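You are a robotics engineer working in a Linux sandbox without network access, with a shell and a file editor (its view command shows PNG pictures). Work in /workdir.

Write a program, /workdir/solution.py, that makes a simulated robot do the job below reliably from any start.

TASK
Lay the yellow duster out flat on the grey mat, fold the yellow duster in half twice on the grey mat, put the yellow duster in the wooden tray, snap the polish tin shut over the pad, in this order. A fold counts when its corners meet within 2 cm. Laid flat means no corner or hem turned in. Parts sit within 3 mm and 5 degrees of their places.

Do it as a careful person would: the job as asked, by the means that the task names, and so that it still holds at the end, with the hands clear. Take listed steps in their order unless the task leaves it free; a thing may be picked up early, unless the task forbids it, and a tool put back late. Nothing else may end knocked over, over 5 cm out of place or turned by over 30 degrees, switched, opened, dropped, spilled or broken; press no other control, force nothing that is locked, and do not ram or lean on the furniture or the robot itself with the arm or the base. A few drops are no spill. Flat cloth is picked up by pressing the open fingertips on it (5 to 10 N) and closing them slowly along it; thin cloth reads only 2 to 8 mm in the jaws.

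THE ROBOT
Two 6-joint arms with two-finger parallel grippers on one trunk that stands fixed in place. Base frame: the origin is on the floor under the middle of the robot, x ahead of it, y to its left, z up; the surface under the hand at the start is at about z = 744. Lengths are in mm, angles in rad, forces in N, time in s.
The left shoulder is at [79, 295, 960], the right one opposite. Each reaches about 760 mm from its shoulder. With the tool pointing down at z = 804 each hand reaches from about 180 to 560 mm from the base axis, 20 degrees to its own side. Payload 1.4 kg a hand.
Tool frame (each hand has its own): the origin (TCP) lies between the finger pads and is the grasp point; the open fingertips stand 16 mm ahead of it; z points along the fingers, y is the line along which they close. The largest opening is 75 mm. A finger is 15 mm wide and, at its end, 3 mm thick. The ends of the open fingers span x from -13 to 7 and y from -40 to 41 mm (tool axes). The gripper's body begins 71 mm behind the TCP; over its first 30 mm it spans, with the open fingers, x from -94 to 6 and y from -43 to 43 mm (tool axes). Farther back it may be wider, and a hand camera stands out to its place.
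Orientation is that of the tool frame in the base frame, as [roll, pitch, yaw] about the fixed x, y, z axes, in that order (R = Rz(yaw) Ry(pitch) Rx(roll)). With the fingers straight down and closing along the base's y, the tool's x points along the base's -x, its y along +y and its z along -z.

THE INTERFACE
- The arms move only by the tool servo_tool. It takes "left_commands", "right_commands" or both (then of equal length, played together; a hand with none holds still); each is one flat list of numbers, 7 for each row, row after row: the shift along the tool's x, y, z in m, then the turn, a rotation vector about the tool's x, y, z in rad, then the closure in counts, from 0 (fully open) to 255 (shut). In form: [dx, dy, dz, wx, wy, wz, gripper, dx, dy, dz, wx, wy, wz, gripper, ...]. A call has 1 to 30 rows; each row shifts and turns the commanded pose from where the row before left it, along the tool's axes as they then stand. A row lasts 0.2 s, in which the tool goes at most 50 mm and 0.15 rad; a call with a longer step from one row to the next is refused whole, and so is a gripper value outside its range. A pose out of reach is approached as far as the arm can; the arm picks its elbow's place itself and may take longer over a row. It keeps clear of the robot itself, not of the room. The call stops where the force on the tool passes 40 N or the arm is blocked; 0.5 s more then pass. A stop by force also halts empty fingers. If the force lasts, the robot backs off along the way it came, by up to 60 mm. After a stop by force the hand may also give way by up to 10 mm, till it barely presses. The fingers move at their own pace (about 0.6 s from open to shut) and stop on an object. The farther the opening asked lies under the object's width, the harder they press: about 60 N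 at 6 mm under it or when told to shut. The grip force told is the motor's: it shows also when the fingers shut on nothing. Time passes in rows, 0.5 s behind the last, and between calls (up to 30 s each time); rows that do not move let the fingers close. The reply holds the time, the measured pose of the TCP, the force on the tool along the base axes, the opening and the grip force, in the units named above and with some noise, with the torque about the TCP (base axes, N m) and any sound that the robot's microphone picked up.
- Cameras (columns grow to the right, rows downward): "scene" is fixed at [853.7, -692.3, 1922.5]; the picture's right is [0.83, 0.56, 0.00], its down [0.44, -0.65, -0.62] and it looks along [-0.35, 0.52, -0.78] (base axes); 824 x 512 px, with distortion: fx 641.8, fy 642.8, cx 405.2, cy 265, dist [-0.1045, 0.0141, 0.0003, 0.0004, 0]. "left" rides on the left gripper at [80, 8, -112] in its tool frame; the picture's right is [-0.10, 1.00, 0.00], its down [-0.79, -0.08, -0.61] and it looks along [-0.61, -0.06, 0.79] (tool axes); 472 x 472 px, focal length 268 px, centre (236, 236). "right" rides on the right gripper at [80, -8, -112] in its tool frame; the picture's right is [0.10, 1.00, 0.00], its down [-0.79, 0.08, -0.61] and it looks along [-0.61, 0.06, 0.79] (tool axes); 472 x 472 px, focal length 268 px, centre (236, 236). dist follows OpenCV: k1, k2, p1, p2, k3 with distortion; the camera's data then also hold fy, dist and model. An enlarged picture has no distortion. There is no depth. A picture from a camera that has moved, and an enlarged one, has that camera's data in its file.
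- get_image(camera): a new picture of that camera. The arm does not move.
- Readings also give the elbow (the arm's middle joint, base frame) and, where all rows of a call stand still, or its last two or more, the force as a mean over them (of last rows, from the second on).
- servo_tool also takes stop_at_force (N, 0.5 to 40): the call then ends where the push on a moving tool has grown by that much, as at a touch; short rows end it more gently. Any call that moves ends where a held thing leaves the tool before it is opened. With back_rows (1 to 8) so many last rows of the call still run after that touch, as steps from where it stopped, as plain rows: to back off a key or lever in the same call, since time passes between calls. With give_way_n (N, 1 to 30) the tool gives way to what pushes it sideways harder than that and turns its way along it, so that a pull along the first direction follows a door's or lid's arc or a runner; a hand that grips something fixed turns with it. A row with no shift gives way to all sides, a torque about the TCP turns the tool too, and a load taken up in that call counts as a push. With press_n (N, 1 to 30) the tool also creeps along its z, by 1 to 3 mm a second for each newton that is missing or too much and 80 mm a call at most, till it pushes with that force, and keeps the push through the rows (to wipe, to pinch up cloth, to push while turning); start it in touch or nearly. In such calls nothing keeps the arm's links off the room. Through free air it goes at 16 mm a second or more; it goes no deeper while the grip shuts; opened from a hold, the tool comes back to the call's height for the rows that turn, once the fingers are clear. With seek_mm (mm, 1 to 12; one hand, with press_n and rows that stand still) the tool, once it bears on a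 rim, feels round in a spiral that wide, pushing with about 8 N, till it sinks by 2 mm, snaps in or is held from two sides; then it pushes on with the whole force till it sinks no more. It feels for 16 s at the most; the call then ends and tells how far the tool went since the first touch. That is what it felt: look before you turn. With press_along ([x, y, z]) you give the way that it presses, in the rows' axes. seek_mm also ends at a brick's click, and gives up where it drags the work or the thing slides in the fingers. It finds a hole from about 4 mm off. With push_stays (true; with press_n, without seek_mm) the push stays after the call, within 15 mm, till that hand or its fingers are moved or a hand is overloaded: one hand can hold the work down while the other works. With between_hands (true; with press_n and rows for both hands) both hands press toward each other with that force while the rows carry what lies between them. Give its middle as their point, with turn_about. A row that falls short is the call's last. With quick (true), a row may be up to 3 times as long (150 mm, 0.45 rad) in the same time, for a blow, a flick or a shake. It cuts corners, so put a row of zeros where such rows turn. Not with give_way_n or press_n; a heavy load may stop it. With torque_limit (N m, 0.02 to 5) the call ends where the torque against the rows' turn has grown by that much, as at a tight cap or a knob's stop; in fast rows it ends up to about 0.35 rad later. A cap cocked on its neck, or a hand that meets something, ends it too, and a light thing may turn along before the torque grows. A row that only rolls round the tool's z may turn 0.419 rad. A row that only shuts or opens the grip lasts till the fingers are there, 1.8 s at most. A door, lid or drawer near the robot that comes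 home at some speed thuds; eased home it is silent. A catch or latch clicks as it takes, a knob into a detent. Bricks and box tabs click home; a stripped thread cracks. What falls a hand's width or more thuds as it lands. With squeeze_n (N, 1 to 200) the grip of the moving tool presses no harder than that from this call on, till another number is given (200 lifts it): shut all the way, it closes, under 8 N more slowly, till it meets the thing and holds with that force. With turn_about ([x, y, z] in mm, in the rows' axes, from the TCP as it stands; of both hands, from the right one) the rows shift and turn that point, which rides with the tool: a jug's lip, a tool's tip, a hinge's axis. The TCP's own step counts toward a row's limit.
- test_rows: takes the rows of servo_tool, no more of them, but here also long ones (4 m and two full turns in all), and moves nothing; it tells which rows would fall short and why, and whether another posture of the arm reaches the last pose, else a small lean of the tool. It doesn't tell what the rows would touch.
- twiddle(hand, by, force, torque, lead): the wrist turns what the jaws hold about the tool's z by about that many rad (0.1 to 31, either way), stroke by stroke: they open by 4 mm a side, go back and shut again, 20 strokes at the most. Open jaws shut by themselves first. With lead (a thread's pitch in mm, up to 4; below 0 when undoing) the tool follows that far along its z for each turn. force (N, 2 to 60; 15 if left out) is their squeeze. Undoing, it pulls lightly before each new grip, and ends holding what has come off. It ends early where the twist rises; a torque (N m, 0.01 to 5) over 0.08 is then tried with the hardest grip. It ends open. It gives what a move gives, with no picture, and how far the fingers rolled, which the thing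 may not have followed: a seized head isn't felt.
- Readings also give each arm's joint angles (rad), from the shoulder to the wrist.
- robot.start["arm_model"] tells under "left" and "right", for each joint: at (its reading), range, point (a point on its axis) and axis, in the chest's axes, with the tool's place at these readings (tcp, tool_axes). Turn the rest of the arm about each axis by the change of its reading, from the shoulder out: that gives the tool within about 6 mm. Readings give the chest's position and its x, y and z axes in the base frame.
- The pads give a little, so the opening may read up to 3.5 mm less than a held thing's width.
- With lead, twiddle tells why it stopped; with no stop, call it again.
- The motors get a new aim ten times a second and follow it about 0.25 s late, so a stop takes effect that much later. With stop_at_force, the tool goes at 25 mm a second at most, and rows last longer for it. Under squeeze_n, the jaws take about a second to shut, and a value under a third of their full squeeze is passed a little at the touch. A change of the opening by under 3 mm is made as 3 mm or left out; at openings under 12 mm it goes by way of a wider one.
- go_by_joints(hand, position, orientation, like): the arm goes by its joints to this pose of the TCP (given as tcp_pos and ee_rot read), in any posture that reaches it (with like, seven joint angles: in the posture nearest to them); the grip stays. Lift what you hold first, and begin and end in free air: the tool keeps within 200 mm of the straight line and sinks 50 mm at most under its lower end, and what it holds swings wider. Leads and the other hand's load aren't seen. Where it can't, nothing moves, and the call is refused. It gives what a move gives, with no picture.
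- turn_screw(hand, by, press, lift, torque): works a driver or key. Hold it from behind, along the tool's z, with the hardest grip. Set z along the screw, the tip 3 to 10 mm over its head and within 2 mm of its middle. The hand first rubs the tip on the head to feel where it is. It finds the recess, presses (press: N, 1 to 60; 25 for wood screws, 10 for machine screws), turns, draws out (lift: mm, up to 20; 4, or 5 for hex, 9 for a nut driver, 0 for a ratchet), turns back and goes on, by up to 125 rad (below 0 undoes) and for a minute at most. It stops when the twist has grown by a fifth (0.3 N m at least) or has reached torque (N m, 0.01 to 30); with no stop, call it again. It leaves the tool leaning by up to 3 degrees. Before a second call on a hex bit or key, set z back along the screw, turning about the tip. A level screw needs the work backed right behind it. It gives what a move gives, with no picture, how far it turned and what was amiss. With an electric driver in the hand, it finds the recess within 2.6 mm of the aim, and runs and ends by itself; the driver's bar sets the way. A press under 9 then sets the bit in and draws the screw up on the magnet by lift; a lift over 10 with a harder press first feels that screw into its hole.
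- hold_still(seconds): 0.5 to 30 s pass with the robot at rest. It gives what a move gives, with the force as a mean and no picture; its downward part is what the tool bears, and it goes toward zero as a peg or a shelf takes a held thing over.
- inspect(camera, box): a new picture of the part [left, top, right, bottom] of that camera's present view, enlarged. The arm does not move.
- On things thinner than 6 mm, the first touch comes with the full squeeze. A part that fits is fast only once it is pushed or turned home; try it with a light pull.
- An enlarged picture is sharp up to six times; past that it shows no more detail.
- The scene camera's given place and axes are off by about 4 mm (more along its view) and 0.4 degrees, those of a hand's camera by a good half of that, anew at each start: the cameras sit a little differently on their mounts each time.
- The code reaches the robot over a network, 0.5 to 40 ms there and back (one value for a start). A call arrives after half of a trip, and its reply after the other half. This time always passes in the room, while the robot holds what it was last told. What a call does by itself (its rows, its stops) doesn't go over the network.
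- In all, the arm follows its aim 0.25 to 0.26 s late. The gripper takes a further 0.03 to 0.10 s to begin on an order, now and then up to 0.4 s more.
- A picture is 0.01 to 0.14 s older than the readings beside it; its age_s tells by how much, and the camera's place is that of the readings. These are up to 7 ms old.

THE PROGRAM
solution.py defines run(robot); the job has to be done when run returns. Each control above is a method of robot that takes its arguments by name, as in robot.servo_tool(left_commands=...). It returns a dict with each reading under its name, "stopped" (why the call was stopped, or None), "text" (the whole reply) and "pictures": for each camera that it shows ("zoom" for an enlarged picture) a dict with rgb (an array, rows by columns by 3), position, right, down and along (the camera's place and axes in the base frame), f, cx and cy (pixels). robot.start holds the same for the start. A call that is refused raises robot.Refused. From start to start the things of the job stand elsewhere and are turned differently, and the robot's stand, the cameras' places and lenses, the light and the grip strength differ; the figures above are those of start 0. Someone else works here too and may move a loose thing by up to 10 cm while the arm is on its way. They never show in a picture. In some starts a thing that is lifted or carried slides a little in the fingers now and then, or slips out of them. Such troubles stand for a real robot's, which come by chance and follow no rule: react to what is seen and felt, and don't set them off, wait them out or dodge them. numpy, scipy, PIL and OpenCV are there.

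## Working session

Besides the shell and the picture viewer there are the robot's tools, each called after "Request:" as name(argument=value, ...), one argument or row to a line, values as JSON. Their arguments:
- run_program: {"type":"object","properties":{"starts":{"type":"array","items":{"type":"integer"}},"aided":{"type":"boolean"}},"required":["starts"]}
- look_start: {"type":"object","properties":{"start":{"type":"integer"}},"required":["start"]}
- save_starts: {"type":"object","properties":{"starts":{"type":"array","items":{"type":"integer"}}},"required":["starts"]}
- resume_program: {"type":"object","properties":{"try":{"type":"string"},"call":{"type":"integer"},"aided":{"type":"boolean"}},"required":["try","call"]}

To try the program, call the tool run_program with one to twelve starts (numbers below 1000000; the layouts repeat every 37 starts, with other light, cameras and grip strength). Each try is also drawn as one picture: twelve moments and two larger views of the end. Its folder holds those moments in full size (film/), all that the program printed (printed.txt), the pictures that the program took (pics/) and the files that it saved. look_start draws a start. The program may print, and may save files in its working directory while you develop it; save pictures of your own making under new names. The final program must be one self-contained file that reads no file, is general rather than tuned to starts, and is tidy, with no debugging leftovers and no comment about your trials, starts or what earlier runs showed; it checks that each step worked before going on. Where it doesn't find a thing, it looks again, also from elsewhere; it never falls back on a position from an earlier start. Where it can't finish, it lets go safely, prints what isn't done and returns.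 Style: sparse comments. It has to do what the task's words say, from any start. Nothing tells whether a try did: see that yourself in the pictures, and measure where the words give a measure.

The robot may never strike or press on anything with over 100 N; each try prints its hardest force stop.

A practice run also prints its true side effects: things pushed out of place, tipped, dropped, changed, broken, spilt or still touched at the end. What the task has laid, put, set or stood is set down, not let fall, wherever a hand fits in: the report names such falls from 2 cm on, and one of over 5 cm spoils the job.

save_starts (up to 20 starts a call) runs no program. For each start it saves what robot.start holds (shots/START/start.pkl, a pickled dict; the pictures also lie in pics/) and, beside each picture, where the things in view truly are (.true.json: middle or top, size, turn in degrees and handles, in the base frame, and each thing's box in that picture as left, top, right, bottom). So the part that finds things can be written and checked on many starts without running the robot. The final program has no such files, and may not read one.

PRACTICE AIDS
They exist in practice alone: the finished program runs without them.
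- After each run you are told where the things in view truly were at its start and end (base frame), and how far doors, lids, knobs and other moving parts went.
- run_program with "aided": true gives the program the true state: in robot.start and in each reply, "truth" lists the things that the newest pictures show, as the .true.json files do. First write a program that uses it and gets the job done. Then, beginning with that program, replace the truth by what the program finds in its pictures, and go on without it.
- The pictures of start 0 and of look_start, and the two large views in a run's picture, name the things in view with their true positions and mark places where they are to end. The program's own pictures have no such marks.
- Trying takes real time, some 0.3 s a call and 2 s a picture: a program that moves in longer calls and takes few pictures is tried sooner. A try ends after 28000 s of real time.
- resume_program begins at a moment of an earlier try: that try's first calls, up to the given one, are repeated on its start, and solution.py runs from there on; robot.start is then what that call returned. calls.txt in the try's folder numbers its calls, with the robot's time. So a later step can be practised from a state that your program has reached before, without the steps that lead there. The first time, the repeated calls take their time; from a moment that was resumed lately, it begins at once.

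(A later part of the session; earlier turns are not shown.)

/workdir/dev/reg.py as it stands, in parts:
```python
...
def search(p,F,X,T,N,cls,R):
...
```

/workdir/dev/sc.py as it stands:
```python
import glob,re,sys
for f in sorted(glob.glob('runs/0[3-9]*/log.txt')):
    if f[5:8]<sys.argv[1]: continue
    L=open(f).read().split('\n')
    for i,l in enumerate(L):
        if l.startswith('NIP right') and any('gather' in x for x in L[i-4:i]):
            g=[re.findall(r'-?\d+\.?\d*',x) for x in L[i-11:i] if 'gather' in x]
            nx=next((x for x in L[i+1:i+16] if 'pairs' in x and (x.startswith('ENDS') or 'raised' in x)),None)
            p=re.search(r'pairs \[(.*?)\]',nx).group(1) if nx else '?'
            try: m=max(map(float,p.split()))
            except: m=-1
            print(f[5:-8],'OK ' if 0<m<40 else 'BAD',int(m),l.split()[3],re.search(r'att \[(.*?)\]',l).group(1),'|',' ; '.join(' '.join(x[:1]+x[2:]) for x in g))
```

```bash
cd /workdir; cat src/60_duster.py | head -260
```

```text
# ---------------------------------------------------------------- the duster

NEAR_EDGE, RIGHT_EDGE, FAR_EDGE, LEFT_EDGE = range(4)
TRAY_SIDE, TRAY_INSIDE, TRAY_RIM = 240.0, 226.0, 770.0
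SIDEWAYS = {LEFT: 1, RIGHT: -1}
FACING = {LEFT: -np.pi / 2, RIGHT: None}


class Duster:
    """Spreading, folding and stowing the duster. Places are in the work frame, which is square with the mat."""

    def __init__(self, bench):
        self.bench, self.rig, self.hands = bench, bench.rig, Hands(bench)
        self.mat_x, self.mat_y = bench.work.local(bench.mat.origin)
        self.near = self.mat_x - MAT_HALF[0]
        self.front = np.clip(290, self.near + 12, self.near + 110)
        self.middle = np.clip(0, self.mat_y - 58, self.mat_y + 58)
        self.chance = np.random.default_rng(0)

    def look(self, *cameras, besides=()):
        bench = self.bench
        views = [bench.scene_view() if camera == SCENE else bench.sighted(camera) for camera in cameras]
        outline = Outline(bench.mat, [*besides, *views])
        show(self.bench, outline)
        return outline

    def survey(self, x=150):
        spots = {hand: self.bench.work.world((self.front + x, self.middle + 110 * side)) for hand, side in SIDEWAYS.items()}
        self.rig.go({hand: self.bench.overlook(hand, spot) for hand, spot in spots.items()}, rest=1)
        outline = self.look(SCENE, *HANDS)
        if outline.sure.mean() < 0.97 and outline.area > 0.9 * SIDE ** 2:
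            hidden = outline.rim[~outline.sure]
            spots = {hand: max(hidden, key=lambda point: side * point[1]) for hand, side in SIDEWAYS.items()}
            hand = min(HANDS, key=lambda hand: norm(spots[hand] - ARM_BASE[hand][:2]))
            self.bench.park(set(HANDS) - {hand})
            self.rig.go({hand: self.bench.overlook(hand, (spots[hand] + outline.centre) / 2 - [70, 0])}, rest=1)
            outline = self.look(SCENE, hand, besides=outline.views)
        return outline

    def approach(self, poses, outline, height=70):
        """Hovers over the poses and makes sure that the duster still lies as it did."""
        if not poses:
            raise Setback('the duster is out of reach')
        self.hands.hover(poses, height)
        close = self.look(SCENE, *poses)
        if close.strayed(outline) > 12:
            raise Setback('the duster has been moved')
        return close

    def corners_seen(self, camera, *guesses):
        """These corners as the camera sees them now."""
        points = [tip.point for tip in self.look(camera).tips() if tip.angle < 2.1]
        return [min(points + [guess], key=lambda point: 18 if point is guess else norm(point - guess)) for guess in guesses]

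    def stance(self, span, y):
        """The hands side by side, each turned as the line between them is, as far as its wrist allows."""
        rig, work = self.rig, self.bench.work
        turned = wrap(work.yaw + np.pi / 2 - heading(rig.tip(LEFT) - rig.tip(RIGHT)))
        stance = {}
        for hand, side in SIDEWAYS.items():
            ahead = bearing(hand, work.world((380, y + side * span / 2)))
            azimuth = np.clip(attitude(hand, *rig.pose(hand))[2] + turned, max(ahead, 0) - 1.6, min(ahead, 0) + 1.6)
            stance[hand] = vec(0, side * span / 2), tool(azimuth)
        return stance

    def square_stance(self, span):
        """The hands side by side, closing across the line between them."""
        rig, yaw = self.rig, self.bench.work.yaw
        return {hand: (vec(0, side * span / 2), tool(yaw + np.pi / 2 * np.sign(wrap(attitude(hand, *rig.pose(hand))[2] - yaw))))
                for hand, side in SIDEWAYS.items()}

    # spreading

    def spread(self, rounds):
        """Hangs the duster from its nearest tips and trails it over the mat until a whole hem shows, then lays it out."""
        lays, spans = 0, [0]
        for count in range(rounds):
            try:
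                outline = self.survey()
                if lays:
                    outline = self.tidy(outline)
                    if self.lies_flat(outline):
                        self.from_outside(outline)
                        return outline
                note('SURVEY', *flatness(self, outline))
                tips = [tip for tip in outline.tips() if self.bench.on_mat(tip.point + 15 * tip.inward, (4, 6))]
                hem = self.near_hem(outline, tips) if lays < 2 else None
                lays = lays + 1 if hem else 0
                if hem:
                    self.lay_out(hem, outline)
                    continue
                pair = self.choose_pair(outline, tips, 0.03 * min(max(count - 4, 0), 8), 1.75 if spans[-1] or not count else 0)
                spans.append(norm(pair[LEFT][0].point - pair[RIGHT][0].point) if pair else 0)
                if len(spans) > 3 and np.ptp(spans[-3:]) < 40 and max(spans[-3:]) < SIDE - 20:
                    spans[-1] = 0
                if spans[-1]:
                    self.trail(pair, outline)
                else:
                    self.fetch(outline, tips, high=count > 0)
            except Setback as setback:
                note('SETBACK', setback)
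                self.hands.give_back()
        raise Setback('the duster does not lie flat')

    def lies_flat(self, outline):
        shape = Rectangle(outline, self.bench.work)
        return shape.dent < 13 and shape.misfit(SIDE, SIDE) < 12 and self.bench.on_mat(shape.corners, -4)

    def from_outside(self, outline):
        """Adds a view from the left, in which a corner that stands up is cut short."""
        rig, work = self.rig, self.bench.work
        corner = at(Rectangle(outline, work).corners[3], MAT_Z)
        for azimuth, height in itertools.product(np.arange(-1.4, 0, 0.15), (250, 190)):
            R, sight = tool(work.yaw + azimuth, 0.5), tool(work.yaw + azimuth, 0.8)[:, 2]
            tip = corner + sight * height / sight[2] - R @ (EYE - TIP)
            if rig.fits(LEFT, tip, R):
                rig.go({LEFT: (tip, R, OPEN)}, rest=1)
                seen = self.look(LEFT, besides=outline.views)
                note('OUTSIDE', float(azimuth), [round(seen.distance(c), 1) for c in Rectangle(seen, work).corners], *flatness(self, seen))
                return seen

    def tidy(self, outline):
        """Pats down the far corners of a duster that is nearly flat, and smooths its near hem."""
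        for attempt in range(4):
            shape = Rectangle(outline, self.bench.work)
            if outline.area < 0.9 * SIDE ** 2 or shape.dent > 36:
                break
            note('SURVEY', *flatness(self, outline))
            middle, along = shape.middle(FAR_EDGE)
            side, depth = Frame(middle, heading(along)).local(outline.rim).T
            slack = np.where((depth > 270) & (abs(side) < 160) & outline.sure, SIDE - depth, 0)
            curled = {hand: index for hand, index in zip(HANDS, (3, 2))
                      if not attempt or attempt < 2 and outline.distance(shape.corners[index]) > 9}
            if slack.max() < 9 and not curled:
                break
            for hand, index in curled.items():
                self.pat_corner(hand, shape.corners[index], shape.inward(index))
            if slack.max() >= 9:
                point = outline.rim[slack.argmax()]
                hand = LEFT if point[1] > -60 else RIGHT
                note('SMOOTH', hand, float(slack.max()), point)
                self.bench.park(set(HANDS) - {hand})
                self.hands.smooth(hand, point, across(along), min(slack.max() + 8, 34))
            outline = self.survey()
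        return outline

    def pat_corner(self, hand, corner, inward):
        out, ahead = -unit(inward.sum(0)), bearing(hand, corner)
        R = self.hands.prodding(hand, corner, (ahead, ahead + SIDEWAYS[hand] * np.pi / 2))
        note('PAT', hand, corner, R is not None and np.degrees(attitude(hand, corner, R)))
        if R is not None:
            self.rig.go({hand: [(at(corner - 45 * out, MAT_Z + height), R, closure(2)) for height in (150, 70)]}, rest=1)
            self.hands.pat(hand, self.look(hand).corner(corner, inward), out, R)
            peek(self.rig, hand, 'patted', at(corner, 750), half=60)
            self.bench.park([hand])

    def near_hem(self, outline, tips):
        """Each hand's corner, if a whole hem lies straight on the near side."""
        work = self.bench.work
        for left, right in itertools.permutations([tip for tip in tips if tip.angle < 2.2], 2):
            line = right.point - left.point
            hem = Frame(left.point, heading(line))
            along, back = hem.local(outline.rim).T
            front = (along > 20) & (along < norm(line) - 20) & (back < 60)
            if abs(norm(line) - SIDE + 10) < 26 and hem.y @ work.x > 0.8 and front.any() and abs(back[front]).max() < 24:
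                sides = along[(back > 30) & (back < 70)]
                if len(sides) and abs(sides.min()) < 24 and abs(sides.max() - norm(line)) < 24:
                    return {hand: outline.corner(tip.point, np.array([side * hem.x, hem.y]))
                            for tip, (hand, side) in zip((left, right), SIDEWAYS.items())}
        return None

    def lay_out(self, corners, outline):
        """Flings the duster out by its near corners and draws it onto the mat."""
        hands, front, y = self.hands, self.front, self.middle
        note('LAY out')
        hem = Frame(corners[LEFT], heading(corners[RIGHT] - corners[LEFT]))
        self.approach(hands.poses_for({hand: hem_pinch(corners[hand], side * hem.x, hem.y, FACING[hand])
                                       for hand, side in SIDEWAYS.items()}), outline)
        for hand, side in SIDEWAYS.items():
            edges = np.array([side * hem.x, hem.y])
            hands.grasp(hand, lambda _: hem_pinch(self.look(hand).corner(corners[hand], edges), *edges, FACING[hand]))
        hands.lift(HANDS, 60)
        stance = self.square_stance(SIDE - 2 * HEM_INSET + 13)
        hands.carry(stance, [(500, y, 365)], rest=3)
        snap(self, 'taut')
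        fling = ((590, 370), (675, 370), (715, 355), (680, 285), (600, 195), (front + 190, 130))
        hands.carry(stance, [(x, y, height) for x, height in fling], quick=True)
        hands.carry(stance, [(front + HEM_BITE + x, y, height) for x, height in ((26, 50), (-4, 22), (8, 6))], step=40)
        hands.smooth_out()

    def choose_pair(self, outline, tips, whim, least):
        """The two tips that most likely are neighbouring corners and that the hands can take together."""
        ahead = outline.rim @ self.bench.work.x

        def worth(tip):
            x = tip.point @ self.bench.work.x
            return tip.quality + min(ahead.max() - x, 220) / 400 + 0.3 * (x < ahead.min() + 25) * (tip.angle < 2.3)

        def merit(left, right):
            return (worth(left) + worth(right) + 0.7 * (left.link(right) + right.link(left))
                    + np.interp(norm(left.point - right.point), (170, 340, 420), (0, 0.3, -0.2)) + self.chance.normal(0, whim))

        def uncrossed(left, right):
            forward, aside = left.point - right.point
            return np.hypot(forward, aside) > 170 and aside > (60 if forward < 0 else -0.15 * forward)

        pairs = [(merit(*pair), *pair) for pair in itertools.permutations(tips, 2) if uncrossed(*pair)]
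        for score, left, right in sorted(pairs, key=lambda pair: -pair[0])[:20]:
            for others in ((right.point, left.point), (None, None)):
                choice = dict(zip(HANDS, zip((left, right), others)))
                if score > least and self.hands.poses_for({hand: tip_pinch(*aim) for hand, aim in choice.items()}):
                    note('LAY pair', round(score, 2), left.point, right.point, 'q', float(left.quality), float(right.quality), 'links', float(left.link(right)), float(right.link(left)), others[0] is not None)
                    return choice
        return None

    def take_tips(self, choice, outline):
        """Pinches each hand's (tip, other point) where a close look shows it."""
        close = self.approach(self.hands.poses_for({hand: tip_pinch(*aim) for hand, aim in choice.items()}), outline)
        for hand, (tip, other) in choice.items():
            def aim(attempt):
                tips = (self.look(SCENE, hand) if attempt else close).tips()
                seen = min(tips + [tip], key=lambda found: norm(found.point - tip.point) + 25 * (found is tip))
                seen.quality = tip.quality
                pinch = tip_pinch(seen, other if attempt < 2 else None)
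                return pinch if self.hands.pose_for(hand, pinch) else tip_pinch(tip, other)

            self.hands.grasp(hand, aim)
        self.hands.lift(choice, 70)

    def trail(self, choice, outline):
        """Hangs the duster from two tips and draws it away over the mat, so that its free corners lie nearest."""
        hands = self.hands
        self.take_tips(choice, outline)
        span = hands.span()
        y = min(self.middle, self.mat_y + 215 - span / 2)
        hands.carry(self.stance(span - 5, y), [(480, y, 380)])
        span = hands.stretch(430)
        snap(self, 'taut')
        y, hem = min(self.middle, self.mat_y + 205 - span / 2), max(self.front + 20, 335)
        stance, stops = self.stance(span, y), np.array([(-75, 385), (-60, 335), (100, 215), (275, 135), (285, 14)])
        hands.carry(stance, [(hem + x, y, height) for x, height in stops])
        length = hem + 285 - (self.look(SCENE, *HANDS).rim @ self.bench.work.x).min()
        note('TRAILED', float(length))
        if length < 210:
            stops = np.maximum(np.vstack([(240, 330), stops]) * (max(length, 110) + 70) / 350, [-60, 14])
            hands.carry(stance, [(hem + x, y, height) for x, height in stops])
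        hands.let_go(HANDS)

    def fetch(self, outline, tips, high):
        """Draws the duster across the mat by one tip, to where both hands can get at it."""
        rig, hands, work = self.rig, self.hands, self.bench.work
        goal = work.world((max(self.front, 330) + 130, self.middle - 20))
        way = unit(goal - outline.centre) if norm(goal - outline.centre) > 40 else -work.y
        aims = [(hand, tip) for tip in tips or outline.tips() for hand in HANDS if hands.pose_for(hand, tip_pinch(tip))]
        if not aims:
            raise Setback('the duster is out of reach')
        if high:
            hand, tip = max(aims, key=lambda aim: aim[1].quality + 0.2 * (aim[0] == RIGHT) - aim[1].point[0] / 500
                            + self.chance.normal(0, 0.1))
        else:
```

```bash
cd /workdir; cat src/60_duster.py | tail -n +261
```

```text
            hand, tip = max(aims, key=lambda aim: aim[1].point @ way + 60 * ((aim[0] == RIGHT) == (way[1] < 0)))
        note('FETCH', hand, high, tip.point)
        self.bench.park(set(HANDS) - {hand})
        self.take_tips({hand: (tip, None)}, outline)
        if high:
            x, side = max(self.front + 50, 350), -SIDEWAYS[hand]
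            stops = [(x + 60, 0, 400), (x, 150, 400), (x + 50, -40, 200), (x + 130, -190, 70), (x + 140, -200, 12)]
            hands.carry({hand: (vec(0, 0), tool(0))}, [(x, self.mat_y + side * y, height) for x, y, height in stops])
        else:
            end = self.bench.mat.local(rig.tip(hand)[:2] + goal - outline.centre + 80 * way)
            end = self.bench.mat.world(np.clip(end, -190, 190))
            end[0] = np.clip(end[0], 340, 580)
            rig.go({hand: [(at(end, MAT_Z + height), None, None) for height in (70, 12)]})
        hands.let_go([hand])

    # folding

    def fold_once(self, outline):
        """Lifts the duster by the middles of its sides and trails both halves away from the crease."""
        hands, work = self.hands, self.bench.work
        flat = Rectangle(outline, work)
        note('SURVEY', *flatness(self, outline))
        sides = {LEFT: flat.corners[[0, 3]], RIGHT: flat.corners[[1, 2]]}

        def pinch(hand, near, far):
            out = unit(near - far)
            return even_pinch((near + far) / 2 + SIDEWAYS[hand] * 12 * across(out), out, FACING[hand])

        self.approach(hands.poses_for({hand: pinch(hand, *sides[hand]) for hand in HANDS}), outline, 140)
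        for hand in HANDS:
            hands.grasp(hand, lambda _: pinch(hand, *self.corners_seen(hand, *sides[hand])))
        hands.lift(HANDS, 200)
        stance = self.square_stance(SIDE - 2 * 12 + 5)
        crease, y = max(self.near + 16, 300), np.clip(-205, self.mat_y - 62, self.mat_y + 62)
        hands.carry(stance, [(crease + 280, y, 200)], rest=3)
        snap(self, 'half')
        stops = [(265, 160), (205, 130), (60, 40), (30, 16), (16, 7)]
        hands.carry(stance, [(crease + x, y, height) for x, height in stops], step=36)
        hands.let_go(HANDS, 30, 14)
        outline = self.survey(crease + 85 - self.front)
        strip = Rectangle(outline, work)
        note('STRIP', 'lengths', strip.lengths, 'dent', float(strip.dent), 'flat was', flat.lengths, measure())
        if strip.dent > 14 or abs(strip.lengths - [flat.width, flat.depth / 2] * 2).max() > 14:
            fault('the first fold is not neat')
        return outline

    def fold_twice(self, outline):
        """Takes the strip's left corners, draws it toward them and lays them on its right corners."""
        rig, hands, work = self.rig, self.hands, self.bench.work
        strip = Rectangle(outline, work)
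        frame = Frame((0, 0), strip.yaw)

        bite = variant('bite', [29, 36])

        def pinch(hand, corner):
            if hand == LEFT:
                return Pinch(corner + frame.world((18, -23)), toward(strip.yaw + 2.21), 41, play=0.2, facing=strip.yaw - 2.5, thickness=3)
            return Pinch(corner + frame.world((-17, -bite)), toward(strip.yaw + 1.72), bite + 10, play=0.05, facing=strip.yaw + 0.15, thickness=3)

        def take(hand, index):
            hands.grasp(hand, lambda _: pinch(hand, self.look(SCENE, hand).corner(strip.corners[index], strip.inward(index))))

        def held(*attitudes):
            return {hand: from_attitude(vec(*work.world((x, y)), work.yaw + azimuth)) for hand, (x, y, azimuth) in zip(HANDS, attitudes)}

        def carry(tips, attitudes, stops):
            hands.carry({hand: (work.local(tips[hand]), attitudes[hand]) for hand in tips}, stops, step=36, rest=2)

        raised, low = held((-0.5, -0.56, -2.3), (0.9, -0.15, 0.3)), held((-0.45, -0.4, -2.75), (0.9, -0.1, 0.15))
        rig.go({RIGHT: (at(work.world(work.local(strip.centre) + [0, -150]), MAT_Z + 260), tool(work.yaw), None)})
        self.approach(hands.poses_for({LEFT: pinch(LEFT, strip.corners[0])}), outline, 75)
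        take(LEFT, 0)
        rig.go({LEFT: (rig.tip(LEFT) + 10 * UP, raised[LEFT], None)})
        self.approach(hands.poses_for({RIGHT: pinch(RIGHT, strip.corners[3])}), outline, 75)
        for attempt in range(3):
            take(RIGHT, 3)
            peek(rig, RIGHT, 'nip')
            tips = {hand: rig.tip(hand)[:2] for hand in HANDS}
            if self.peels_both(frame):
                break
        else:
            raise Setback('the fingers do not catch both layers')
        note('CLEAR', clearance({hand: rig.pose(hand) for hand in HANDS}))
        drag = min(self.mat_y + 240, 30) - work.local(strip.centre)[1]
        carry(tips, raised, [(0, -70, 90), (0, drag / 2 - 85, 220), (0, drag - 133, 220), (0, drag - 150, 165)])
        note('CLEAR', clearance({hand: rig.pose(hand) for hand in HANDS}))
        guesses = strip.corners[[1, 2]] + drag * work.y
        seen = self.look(SCENE)
        ends = [seen.corner(guess, strip.inward(index), 40) for guess, index in zip(guesses, (1, 2))]
        note('ENDS guessed', guesses.ravel(), 'seen', np.ravel(ends), measure())
        tips = {hand: end + frame.world(inset) for hand, end, inset in zip(HANDS, ends, ((14, 19), (-19, bite - 9)))}
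        carry(tips, low, [(0, 125, 115), (0, 75, 60)])
        shift = self.look(RIGHT).corner(ends[1], strip.inward(2)) - ends[1]
        note('ENDS shift', shift, measure())
        tips = {hand: tip + shift for hand, tip in tips.items()}
        carry(tips, low, [(0, 45, 26), (0, 0, 15)])
        rig.settle({hand: (at(tips[hand], MAT_Z + 14), None, None) for hand in HANDS})
        peek(rig, RIGHT, 'laid', half=130)
        rig.move({LEFT: [(rig.tip(LEFT) - at(10 * frame.y, -2), None, closure(22)), (rig.tip(LEFT) - at(30 * frame.y, -8), None, None)]}, rows=3)
        hands.withdraw([LEFT])
        hem = np.mean(ends, 0) + shift
        self.pin(ends[1] + shift + frame.world((-45, strip.width / 2)), frame)
        peek(rig, RIGHT, 'pinned', half=130)
        rig.move({RIGHT: [(rig.tip(RIGHT) + 3 * UP, None, closure(16)), (rig.tip(RIGHT) - at(40 * frame.y, -5), None, None)]}, rows=3)
        peek(rig, RIGHT, 'freed', half=130)
        self.iron(ends[1] + shift, frame)
        self.bench.park([RIGHT])
        rig.go({LEFT: self.bench.overlook(LEFT, hem + 90 * work.y, 360)}, rest=1)
        outline = self.look(LEFT)
        pack = Rectangle(outline, work)
        note('PACK', 'lengths', pack.lengths, 'dent', float(pack.dent), 'strip was', strip.lengths, measure())
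        closeup(self, outline)
        if pack.dent > 16 or abs(pack.lengths - [strip.width / 2, strip.depth] * 2).max() > 16:
            fault('the second fold is not neat')
        return outline

    def peels_both(self, frame):
        """Peels the held end back; if a layer stays on the mat, the right hand puts its corner down again."""
        rig, hands = self.rig, self.hands
        tips = {hand: rig.tip(hand)[:2] for hand in HANDS}

        def lead(*stops):
            rig.go({hand: [(at(tip + y * frame.y, MAT_Z + height), None, None) for y, height in stops]
                    for hand, tip in tips.items()}, step=30, rest=1)

        lead((-22, 28), (-65, 50))
        view = rig.look(RIGHT)
        bared = Grid(Frame(rig.tip(RIGHT)[:2] + frame.world((-12, 66)), frame.yaw), 36, 2).level(MAT_Z + 2)
        left = np.nanmean(view.sample(view.yellow(), bared))
        marked(view, bared, f'peel {left:.2f}')
        if left < 0.06 and hands.holds(RIGHT):
            return True
        lead((-20, 32), (5, 18), (3, 8))
        hands.let_go([RIGHT], 30, 14)
        return False

    def pin(self, crease, frame):
        """Presses the left hand's fingertips on the folded duster just inside its crease."""
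        rig, R = self.rig, tool(frame.yaw)
        rig.go({LEFT: [(at(rig.tip(LEFT), MAT_Z + 100), None, closure(2)), (at(crease, MAT_Z + 90), R, None)]}, rest=1)
        along, beyond = Frame(crease, frame.yaw).local(self.look(LEFT).rim).T
        edge = beyond[(abs(along) < 25) & (abs(beyond) < 25)]
        note('PIN', float(np.median(edge)) if len(edge) else None, clearance({hand: rig.pose(hand) for hand in HANDS}))
        spot = crease + frame.y * ((np.median(edge) if len(edge) else 0) - 15)
        rig.go({LEFT: [(at(spot, MAT_Z + height), R, None) for height in (50, 18)]}, step=30)
        self.bench.touch(LEFT)
        self.bench.press(LEFT, force=22, push_stays=True)

    def iron(self, corner, frame):
        """Strokes the corners of the pinned duster flat."""
        rig, bench = self.rig, self.bench
        R, start = from_attitude(vec(*frame.world((0.4, -0.2)), frame.yaw + 0.1)), at(corner + frame.world((-13, 55)), MAT_Z)
        rig.go({RIGHT: [(rig.tip(RIGHT) + 40 * UP, None, None), (start + 55 * UP, R, closure(4)), (start + 16 * UP, R, None)]}, step=30)
        note('CLEAR', clearance({hand: rig.pose(hand) for hand in HANDS}))
        bench.touch(RIGHT, 4)
        pin = rig.tip(LEFT) #dev
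        bench.press(RIGHT, (rig.tip(RIGHT) - at(80 * frame.y, 0), None, None), rows=10, force=4)
        note('IRON', rig.tip(RIGHT) - start, rig.force(RIGHT), rig.force(LEFT), rig.tip(LEFT) - pin)
        rig.go({RIGHT: (rig.tip(RIGHT) + 60 * UP, None, None)})
        peek(rig, RIGHT, 'after', at(corner, 750), half=60)
        rig.go({LEFT: [(rig.tip(LEFT) + height * UP, None, None) for height in (14, 90)]}, step=14)
        peek(rig, RIGHT, 'unpinned', at(corner, 750), half=60)

    # stowing

    def find_tray(self):
        bench, rig = self.bench, self.rig
        for spot in ((0, 400), (-60, 330), (40, 470)):
            rig.go({LEFT: bench.overlook(LEFT, bench.mat.world(spot), 440)}, rest=1)
            tray = self.tray_in([bench.sighted(LEFT), bench.scene_view()])
            if tray:
                return tray
        raise Setback('the wooden tray is not in sight')

    def tray_in(self, views):
        """The tray's frame, or None."""
        try:
            outline = Outline(Frame(self.bench.mat.world((0, 300)), self.bench.mat.yaw), views, View.wooden, TRAY_RIM - 3, 3)
        except Setback:
            return None
        shape = Rectangle(outline, self.bench.work)
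        note('TRAY', shape.centre, shape.lengths, float(shape.dent), true('wooden tray'))
        return Frame(shape.centre, shape.yaw) if shape.misfit(TRAY_SIDE, TRAY_SIDE) < 25 else None

    def stow(self, outline):
        """Takes the folded duster by its crease and trails it over the tray's rim."""
        rig, hands, bench = self.rig, self.hands, self.bench
        pack = Rectangle(outline, bench.work)
        tray = self.find_tray()
        middle, along = pack.middle(LEFT_EDGE)
        bite = variant('stowbite', [22, 32])
        pinch = Pinch(middle + bite * across(along), -across(along), bite + 11, thickness=5)
        self.approach(hands.poses_for({LEFT: pinch}), outline)
        hands.grasp(LEFT, lambda _: pinch)
        peek(rig, LEFT, 'nip', half=200)
        hands.lift([LEFT], 50)
        peek(rig, LEFT, 'lifted', half=200)
        tray = self.tray_in([bench.scene_view()]) or tray
        stops = [(-165, 55), (-120, 75), (-70, 72), (-10, 48), (35, 28), (106 - bite, 13)]
        rig.go({LEFT: [(at(tray.world((0, y)), MAT_Z + height), tool(tray.yaw), None) for y, height in stops]}, step=30)
        hands.confirm([LEFT])
        peek(rig, LEFT, 'down', half=200)
        hands.let_go([LEFT], 30, 8)
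        rig.go({LEFT: bench.overlook(LEFT, tray.origin, 380)}, rest=1)
        outline = self.look(LEFT)
        tray = self.tray_in(outline.views) or tray
        pack = Rectangle(outline, tray)
        note('STOWED', 'lengths', pack.lengths, 'dent', float(pack.dent), 'reach', tray.local(outline.rim).min(0), tray.local(outline.rim).max(0), measure())
        if AGAIN.pop():
            self.retrieve(outline)
            raise Setback('again')

    def retrieve(self, outline):
        """Lifts the duster out of the tray by its top layer and trails it onto the mat."""
        hands, work = self.hands, self.bench.work
        pinch = even_pinch(outline.centre - 30 * work.x, work.y)
        self.approach(hands.poses_for({LEFT: pinch}), outline, 90)
        hands.grasp(LEFT, lambda _: pinch)
        x, y = work.local(pinch.centre)
        near = max(self.front, 330) + 110
        stops = [(x, y, 60), (x, y - 30, 200), (near, y - 90, 400), (near, self.mat_y + 130, 400), (near, self.mat_y + 90, 200),
                 (near, self.mat_y + 10, 70), (near, self.mat_y, 14)]
        hands.carry({LEFT: (vec(0, 0), tool(work.yaw))}, stops)
        hands.let_go([LEFT])
```

```bash
cd /workdir; cat src/50_hands.py
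```

```text
# ---------------------------------------------------------------- pinching and carrying cloth

class Pinch:
    """Where the inner fingertip bears, the way to the outer one and the gap between them.

    The inner fingertip stays in its place as they close, unless the pinch is even.
    """

    def __init__(self, inner, out, gap, even=False, play=0.45, facing=None, thickness=0):
        self.out, self.gap, self.play, self.facing, self.thickness = out, gap, play, facing, thickness
        self.centre = inner + out * gap / 2
        self.slide = 0 if even else gap / 2


def tip_pinch(tip, other=None):
    """A corner is pinched along the hem that leads to the other point; any other tip across the rim."""
    if other is None or tip.quality < 0.55:
        return Pinch(tip.point + 38 * tip.inward, -tip.inward, 44)
    sign = 1 if across(tip.inward) @ (other - tip.point) > 0 else -1
    along, side = (toward(heading(tip.inward) + way * sign * tip.angle / 2) for way in (1, -1))
    return Pinch(tip.point + 8 * side + 32 * along, -along, 40)


def hem_pinch(corner, along, back, facing):
    """A pinch across the hem that runs along from a corner, with both fingertips on the cloth."""
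    return Pinch(corner + HEM_INSET * along + HEM_BITE * back, -back, 42, play=0.15, facing=facing)


def even_pinch(centre, out, facing=None, gap=40):
    return Pinch(centre - out * gap / 2, out, gap, even=True, facing=facing)


HEM_INSET, HEM_BITE = 10.0, 51.0


class Hands:
    """The two hands at work on cloth."""

    def __init__(self, bench):
        self.bench, self.rig = bench, bench.rig
        self.outer, self.bite = {}, {}
        self.force = variant('force', [8, 14])

    def pose_for(self, hand, pinch, near=None):
        """A pose with both fingertips on the mat, or None."""
        rig, tip = self.rig, at(pinch.centre, MAT_Z)
        square = heading(pinch.out) + np.pi / 2
        near = next(azimuth for azimuth in (near, pinch.facing, bearing(hand, tip) / 2) if azimuth is not None)

        def cost(flip, swing, tilt):
            return 1.5 * abs(swing) + abs(tilt - 0.05) + 0.5 * abs(wrap(square + flip + swing - near))

        options = itertools.product((0, np.pi), np.linspace(-pinch.play, pinch.play, 7), np.arange(-0.5, 0.66, 0.05))
        for flip, swing, tilt in sorted(options, key=lambda option: cost(*option)):
            R = tool(square + flip + swing, tilt)
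            if rig.reaches(hand, tip, R) and rig.reaches(hand, tip + 60 * UP, R, 0.02) and self.bench.clears(tip, R):
                return tip + at(toward(square + flip + swing), 0) * np.clip(40 * tilt - 3, -8, 4), R
        return None

    def poses_for(self, pinches):
        """A pose for each hand's pinch, or None if the hands cannot take them together."""
        poses = {hand: self.pose_for(hand, pinch) for hand, pinch in pinches.items()}
        return poses if all(poses.values()) and (len(poses) < 2 or clearance(poses) > 55) else None

    def hover(self, poses, height):
        self.rig.go({hand: [(tip + max(height, 130) * UP, R, OPEN), (tip + height * UP, R, OPEN)]
                     for hand, (tip, R) in poses.items()}, rest=1)

    def holds(self, hand):
        return self.rig.grip[hand] > 250 and self.rig.gap(hand) > 1.0

    def uneven(self, hand, about=np.zeros(3)):
        """From -1 to 1, which fingertip bears the load."""
        rig = self.rig
        R, force = rig.pose(hand)[1], rig.force(hand)
        torque = 1000 * rig.torque(hand) - np.cross(R @ about, force)
        return torque @ R[:, 0] / max(force[2], 6) / (rig.gap(hand) / 2 + 3)

    def level(self, hand, force=8):
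        """Rocks the hand until both fingertips bear alike."""
        last = 0
        for _ in range(5):
            R, uneven = self.rig.pose(hand)[1], self.uneven(hand)
            note('   uneven', float(uneven), 'slope', float(57.3 * R[2, 1]), 'outer', float(-self.outer[hand] * uneven), float(-57.3 * self.outer[hand] * R[2, 1]))
            if abs(uneven) < 0.5:
                return
            crossed = last * uneven < 0
            rock = np.sign(uneven) * (0.011 if crossed else 0.022)
            self.bench.press(hand, (None, R @ turn([rock, 0, 0]), None), rows=2, force=force)
            if crossed:
                return
            last = uneven

    def sloped(self, hand, R, thickness, gap):
        """R, rocked so that the outer fingertip is on the mat while the inner one is on the cloth."""
        return R @ turn([self.outer[hand] * np.clip(thickness / (gap + 3), -0.2, 0.2), 0, 0])

    def gather(self, hand, thickness):
        """Closes in steps, rocking and moving the hand so that the inner fingertip pins the layers and stays put."""
        rig = self.rig
        (start, R), wide, out, lead = rig.pose(hand), rig.gap(hand), self.outward(hand), 3.0
        R = self.sloped(hand, R, -thickness, wide)
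        for gap in (*np.linspace(wide, 13, 4)[1:], 0):
            lag = (wide - max(gap, 4)) / 2 + (rig.tip(hand) - start) @ out
            turned = self.sloped(hand, R, thickness, (gap + rig.gap(hand)) / 2)
            self.bench.press(hand, [(rig.tip(hand) - lead * out, turned, None),
                                    (rig.tip(hand) - (lead + lag) * out, None, closure(gap))], rows=2, force=self.force)
            lag = (wide - rig.gap(hand)) / 2 + (rig.tip(hand) - start) @ out
            uneven = self.uneven(hand, TIP)
            note('   gather', rig.gap(hand), 'lead', float(lead), 'lag', float(lag), 'slope', float(-57.3 * self.outer[hand] * rig.pose(hand)[1][2, 1]), 'outer', float(-self.outer[hand] * uneven))
            R = R @ turn([0.012 * np.clip(uneven - 0.2 * self.outer[hand], -1, 1), 0, 0])
            lead = np.clip(lead + 0.5 * lag, 0, 6)

    def alight(self, hand, pinch, pose):
        """Sets the open fingertips down."""
        tip, R = pose
        self.outer[hand], self.bite[hand] = np.sign(R[:2, 1] @ pinch.out), pinch.gap
        for height in (30, 6):
            self.rig.move({hand: (tip + height * UP, self.sloped(hand, R, pinch.thickness, pinch.gap), closure(pinch.gap))}, step=30)
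        self.bench.touch(hand, self.force if pinch.thickness else 8)

    def nip(self, hand, pinch, pose):
        """Presses the open fingertips on the cloth and closes them along it."""
        rig = self.rig
        tip, R = pose
        self.alight(hand, pinch, pose)
        err = rig.tip(hand) - tip #dev
        self.level(hand, self.force if pinch.thickness else 8)
        if pinch.thickness:
            self.gather(hand, pinch.thickness)
        else:
            self.bench.press(hand, (rig.tip(hand) - self.outward(hand) * pinch.slide, None, SHUT), rows=7)
        for _ in range(2):
            if rig.grip[hand] < SHUT:
                self.bench.press(hand, (None, None, SHUT), rows=3)
        if rig.grip[hand] < SHUT or rig.gap(hand) > 4:
            rig.move({hand: (None, None, SHUT)})
        note('NIP', hand, '=>', rig.gap(hand), 'at', tip[:2], 'err', err, 'att', attitude(hand, tip, R) * 57.3)
        return self.holds(hand)

    def grasp(self, hand, aim):
        """From the hover, pinches where aim(attempt) sees fit, until the cloth is caught."""
        rig = self.rig
        hover = rig.pose(hand)
        for attempt in range(3):
            pinch = aim(attempt)
            pose = self.pose_for(hand, pinch, attitude(hand, *hover)[2])
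            if pose is None:
                break
            if self.nip(hand, pinch, pose):
                return
            rig.move({hand: [(rig.tip(hand) + 20 * UP, None, None), (*hover, OPEN)]}, rest=1)
        raise Setback('the fingers do not catch the duster')

    def lift(self, hands, height):
        self.rig.go({hand: (at(self.rig.tip(hand), MAT_Z + height), None, None) for hand in hands})
        self.confirm(hands)

    def confirm(self, hands):
        if not all(map(self.holds, hands)):
            raise Setback('the duster slipped out of the fingers')

    def span(self):
        return norm(self.rig.tip(LEFT) - self.rig.tip(RIGHT))

    def stretch(self, most, step=26):
        """Draws the hands apart until the cloth is taut; tells their distance."""
        rig = self.rig
        for _ in range(16):
            self.confirm(HANDS)
            apart = unit(rig.tip(RIGHT) - rig.tip(LEFT))
            pull = (rig.force(LEFT) - rig.force(RIGHT)) @ apart / 2
            if pull > 3 or self.span() > most:
                break
            size = step if pull < 1.5 else step / 2
            rig.move({hand: (rig.tip(hand) + share * size * apart, None, None)
                      for hand, share in zip(HANDS, (-0.35, 0.65))})
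        note('stretch', self.span(), float(pull))
        return self.span() - min(3 * max(pull, 0), 14)

    def carry(self, stance, stops, **options):
        """Takes the hands through (x, y, height) in the work frame; stance holds each one's (offset, R)."""
        work = self.bench.work
        self.rig.go({hand: [(at(work.world(vec(x, y) + offset), MAT_Z + height), R, None) for x, y, height in stops]
                     for hand, (offset, R) in stance.items()}, **options)
        self.confirm(stance)

    def outward(self, hand):
        return at(unit(self.rig.pose(hand)[1][:2, 1]), 0) * self.outer[hand]

    def withdraw(self, hands):
        rig = self.rig
        rig.move({hand: (rig.tip(hand) - 80 * rig.pose(hand)[1][:, 2], None, None) for hand in hands})

    def let_go(self, hands, gap=36, shift=0):
        """Opens just above the table; with a shift, the outer fingertip gives way to the cloth."""
        rig = self.rig
        rig.move({hand: (rig.tip(hand) + shift * self.outward(hand), None, closure(gap)) for hand in hands}, rows=3)
        self.withdraw(hands)

    def smooth_out(self):
        """Opens while pressing, so that the outer fingertips draw the pinched ridge flat."""
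        rig = self.rig
        for hand in HANDS:
            self.bench.touch(hand, 6)
        rig.move({hand: (rig.tip(hand) + (self.bite[hand] / 2 + 12) * self.outward(hand), None, closure(self.bite[hand] + 4))
                  for hand in HANDS}, rows=7, press_n=6)
        self.withdraw(HANDS)

    def smooth(self, hand, point, out, slack):
        """Sets the fingertips on both sides of a pleat by the rim and spreads them."""
        rig = self.rig
        pinch = Pinch(point - 48 * out, out, 40, play=0.3)
        pose = self.pose_for(hand, pinch)
        if pose:
            self.hover({hand: pose}, 60)
            self.alight(hand, pinch, pose)
            self.level(hand)
            self.bench.press(hand, (rig.tip(hand) + slack / 2 * self.outward(hand), None, closure(40 + slack)), rows=6)
            rig.move({hand: (rig.tip(hand) + 90 * UP, None, None)})

    def prodding(self, hand, point, azimuths):
        """The steepest way for the shut fingers to touch the point, or None."""
        tip = at(point, MAT_Z)
        ways = [self.rig.leaned(hand, tip, tool(azimuth)) for azimuth in azimuths]
        return next((R for R in ways if self.rig.reaches(hand, tip, R) and self.bench.clears(tip, R)), None)

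    def pat(self, hand, point, out, R):
        """Combs a curled corner outward and presses it down."""
        rig = self.rig
        start = point - 52 * out
        rig.go({hand: [(at(start, MAT_Z + height), R, closure(2)) for height in (50, 14)]}, step=30)
        level = self.bench.touch(hand, 5)
        rig.settle({hand: (at(start, level + 7), R, None)})
        rig.move({hand: (at(point - 22 * out, level + 6), R, None)}, step=12)
        note('   comb', rig.tip(hand) - at(point, level), rig.force(hand))
        rig.move({hand: (at(point + 3 * out, level + 5), R, None)}, step=12)
        note('   comb', rig.tip(hand) - at(point, level), rig.force(hand))
        rig.move({hand: [(rig.tip(hand) + 20 * UP, R, None), (at(point - 10 * out, level + 20), R, None), (at(point - 10 * out, level + 8), R, None)]})
        self.bench.touch(hand, 8)
        self.bench.press(hand, (rig.tip(hand) + at(8 * out, 0), None, None), rows=2)
        rig.move({hand: [(rig.tip(hand) + height * UP, None, None) for height in (15, 90)]})

    def give_back(self):
        """Lowers whatever cloth is still held onto the mat, and lets go."""
        rig = self.rig
        holding = [hand for hand in HANDS if self.holds(hand)]
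        for hand in set(HANDS) - set(holding):
            rig.move({hand: (None, None, closure(max(rig.gap(hand), 30)))})
            self.bench.park([hand])
        if holding:
            middle = np.mean([rig.tip(hand) for hand in holding], axis=0)
            place = at(self.bench.mat.world(np.clip(self.bench.mat.local(middle), -60, 60)), middle[2])
            place[0] = np.clip(place[0], 380, 520)
            if middle[2] < MAT_Z + 25:
                place = middle
            over = {hand: rig.tip(hand) + place - middle for hand in holding}
            rig.move({hand: [(tip, None, None), (at(tip, MAT_Z + 12), None, None)] for hand, tip in over.items()})
            self.let_go(holding)
```

```bash
cd /workdir; for s in 0 1 2 3 4 5 9 10 16 19 29 22; do echo "== $s"; grep -E "^(VARIANT|TRAILED|OUTSIDE|SETBACK|LAY|FETCH|STRIP|PACK|STOWED|FAULT|GAVE)" runs/051_start$s/log.txt | python3 -c "
import sys,re,numpy as np
o=[]
for l in sys.stdin:
    w=l.split()
    m=re.search(r'TRUE (\[\[.*?\]\]) pairs (\[.*?\]) all (\d+)',l)
    if w[0]=='VARIANT': o.append(w[1]+w[2])
    elif w[0]=='TRAILED': o.append('t%d'%float(w[1]))
    elif w[0]=='LAY': o.append('OUT' if w[1]=='out' else 'pair')
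    elif w[0]=='FETCH': o.append('F'+w[2][0])
    elif w[0]=='OUTSIDE':
        C=np.array(eval(m.group(1))); o.append('FLAT z%s'%(C[:,2]-744).tolist())
    elif w[0]=='STRIP': o.append('strip%s'%sorted(set(np.array(m.group(2)[1:-1].split(),float).astype(int).tolist())))
    elif w[0] in('PACK','STOWED'): o.append(w[0]+':'+m.group(3)+'/d'+re.search(r'dent (\S+)',l).group(1))
    else: o.append('!'+' '.join(w[1:])[:30])
print(' '.join(o))
"; done; python3 dev/sc.py 051
```

```text
== 0
force8 FF pair t306 OUT FLAT z[1, 1, 1, 1] strip[3, 6] bite29 PACK:25/d7.23 stowbite32 STOWED:30/d8.94 !again pair t160 pair t70 pair t91 pair t57 FT pair
== 1
force14 FF pair t124 FT pair t251 pair t280 OUT strip[29, 30] !the first fold is not neat bite36 PACK:48/d21.18 !the second fold is not neat stowbite22 STOWED:30/d16.55 !again FF pair t204 pair t275 pair t-67 pair FT pair
== 2
force8 pair t119 pair t272 OUT FLAT z[5, 1, 1, 4] strip[7, 11] bite29 PACK:16/d16.03 !the second fold is not neat stowbite22 STOWED:21/d7.75 !again FF pair t94 FT pair t106 pair t224 OUT
== 3
force14 pair t184 pair t195 pair t207 pair FT !the arm was stopped on its way pair t178 pair t234 OUT OUT pair t236 pair t238 !the duster does not lie flat OUT
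== 4
force8 FF pair t224 pair t253 pair FT pair t105 FT pair t162 OUT strip[3, 4] bite29 PACK:19/d7.13 stowbite22 STOWED:21/d9.52 !again FF pair t150 pair
== 5
force8 FF pair t248 OUT FLAT z[1, 1, 5, 1] strip[3, 5] bite36 PACK:53/d20.68 !the second fold is not neat stowbite22 STOWED:39/d18.7 !again FF FT pair t197 pair t230 OUT FLAT z[7, 27, 2, 10]
== 9
force14 FF pair t172 pair t243 OUT FLAT z[3, 1, 1, 11] strip[4, 24] bite36 PACK:104/d76.09 !the second fold is not neat stowbite32 STOWED:95/d66.69 !again FF pair t103 pair t243 OUT FLAT z[1, 8, 1, 14]
== 10
force14 FF pair t296 pair t246 pair t224 pair FT pair t231 pair t74 FT pair t40 pair t159 !the duster does not lie flat pair t224 pair t74 FT pair t188 pair t178 FT
== 16
force14 pair t136 pair t247 OUT strip[7, 10] bite36 PACK:13/d11.18 stowbite22 STOWED:16/d7.64 !again FF pair t93 FT pair t152 OUT OUT
== 19
force8 FF pair t293 OUT FLAT z[1, 9, 1, 1] strip[4, 8] bite36 !the fingers do not catch both  OUT OUT pair t174 OUT FLAT z[5, 13, 1, 1] strip[1, 8] bite29
== 29
force8 pair t132 pair t244 OUT OUT pair t237 OUT FLAT z[1, 10, 1, 1] strip[2, 8] bite36 PACK:15/d10.1 stowbite32 STOWED:26/d7.08 !again pair t81 pair
== 22
force14 FF pair t140 OUT pair t180 FT pair t121 pair t59 pair t7 pair t216 OUT !the duster does not lie flat OUT OUT pair t212 OUT
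051_start0 OK  12 2.6  1.1 -8.5  7.5 | 29.4 0.61 2.55 -1.01 ; 21.3 2.27 3.73 -1.28 ; 12.8 1.4 7.15 -0.66 ; 2.6 -5.99 11.16 -1.38
051_start1 OK  21 3.6   2.1 -14.2   8.6 | 35.2 1.0 2.08 -0.97 ; 22.4 2.76 3.77 -1.04 ; 12.8 2.23 5.61 -0.76 ; 3.6 -5.92 10.76 -0.38
051_start1 OK  21 3.6   2.1 -14.2   8.6 | 35.6 0.6 1.88 -0.84 ; 24.4 1.3 2.66 -1.01 ; 11.2 4.21 5.9 0.27 ; 3.6 -0.08 8.5 -1.02
051_start16 OK  14 7.8   2.9 -19.8   8.4 | 34.4 1.12 2.5 -1.05 ; 22.6 0.91 3.9 -1.01 ; 11.8 3.23 6.16 -0.92 ; 7.8 -2.69 9.79 -0.76
051_start19 OK  9 7.8   4.2 -25.4   9.4 | 34.6 1.5 2.13 -1.01 ; 22.6 1.78 3.23 -0.9 ; 12.2 -1.11 5.57 -1.66 ; 7.8 -3.42 8.61 -0.96
051_start19 OK  11 6.5   4.2 -25.4   9.4 | 34.8 1.66 2.42 -0.79 ; 23.7 1.25 2.93 -1.35 ; 12.2 -0.52 5.44 -1.13 ; 6.5 -1.74 8.41 -0.18
051_start19 OK  7 7.3   4.7 -28.3   9.4 | 35.1 1.13 2.19 -1.04 ; 23.7 -0.58 3.88 -0.99 ; 12.7 1.35 5.74 -1.04 ; 7.3 0.12 7.27 -0.99
051_start19 OK  4 6.0   3.4 -28.4   6.8 | 30.7 1.51 2.36 -1.1 ; 20.5 0.82 3.98 -1.27 ; 12.5 -1.06 5.5 -0.24 ; 6.0 -4.67 7.79 -1.2
051_start19 OK  7 3.9   3.4 -28.4   6.8 | 29.9 2.17 3.04 -1.38 ; 19.2 0.1 3.87 -1.28 ; 11.4 -0.23 6.44 -0.69 ; 3.9 -0.93 8.65 1.4
051_start2 OK  25 2.0  1.5 -8.5  9.8 | 30.6 -0.05 3.13 -1.25 ; 21.2 2.32 4.72 -0.94 ; 12.4 1.51 7.05 -1.3 ; 2.0 -4.46 11.94 -1.31
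051_start2 OK  17 2.8  1.5 -8.5  9.8 | 29.8 0.65 3.09 -1.07 ; 21.6 0.32 4.68 -1.15 ; 11.0 -0.87 8.26 -0.65 ; 2.8 -1.41 11.18 -1.87
051_start29 OK  16 2.5  0.7 -5.7  7.2 | 35.1 0.42 2.56 -1.32 ; 23.8 0.36 3.92 -1.17 ; 12.3 3.18 7.1 -0.89 ; 2.5 -5.18 11.8 -1.27
051_start29 OK  22 2.9  0.7 -5.7  7.2 | 34.0 0.11 2.23 -1.23 ; 23.7 -2.76 5.02 0.63 ; 11.2 0.16 6.61 0.21 ; 2.9 2.07 8.81 -1.3
051_start4 OK  6 4.2  1.  -8.5  6.8 | 30.8 -0.13 2.05 -1.24 ; 20.8 0.94 4.17 -0.8 ; 11.7 2.05 6.55 -0.87 ; 4.2 -1.92 10.03 -1.61
051_start5 OK  5 7.6  0.4 -2.8  7.6 | 34.3 0.34 2.09 -0.69 ; 22.1 0.16 3.82 -0.82 ; 11.6 1.74 6.75 -0.49 ; 7.6 -0.92 9.42 -1.57
051_start9 OK  29 3.8   1.9 -14.2   7.5 | 33.2 1.81 2.74 -1.04 ; 23.1 1.59 4.52 -1.07 ; 12.2 0.74 6.46 -1.24 ; 3.8 0.09 9.23 -0.8
051_start9 OK  15 11.9   1.5 -11.4   7.5 | 35.3 1.91 0.71 -0.92 ; 22.0 5.39 2.11 -0.45 ; 14.7 3.19 3.76 0.46 ; 11.9 -3.68 6.76 0.87
051_start9 OK  18 7.3   1.5 -11.4   7.5 | 34.3 0.18 2.96 -1.07 ; 22.0 1.94 4.19 -1.1 ; 11.2 2.97 6.55 -0.49 ; 7.3 -0.33 9.0 -1.1
```

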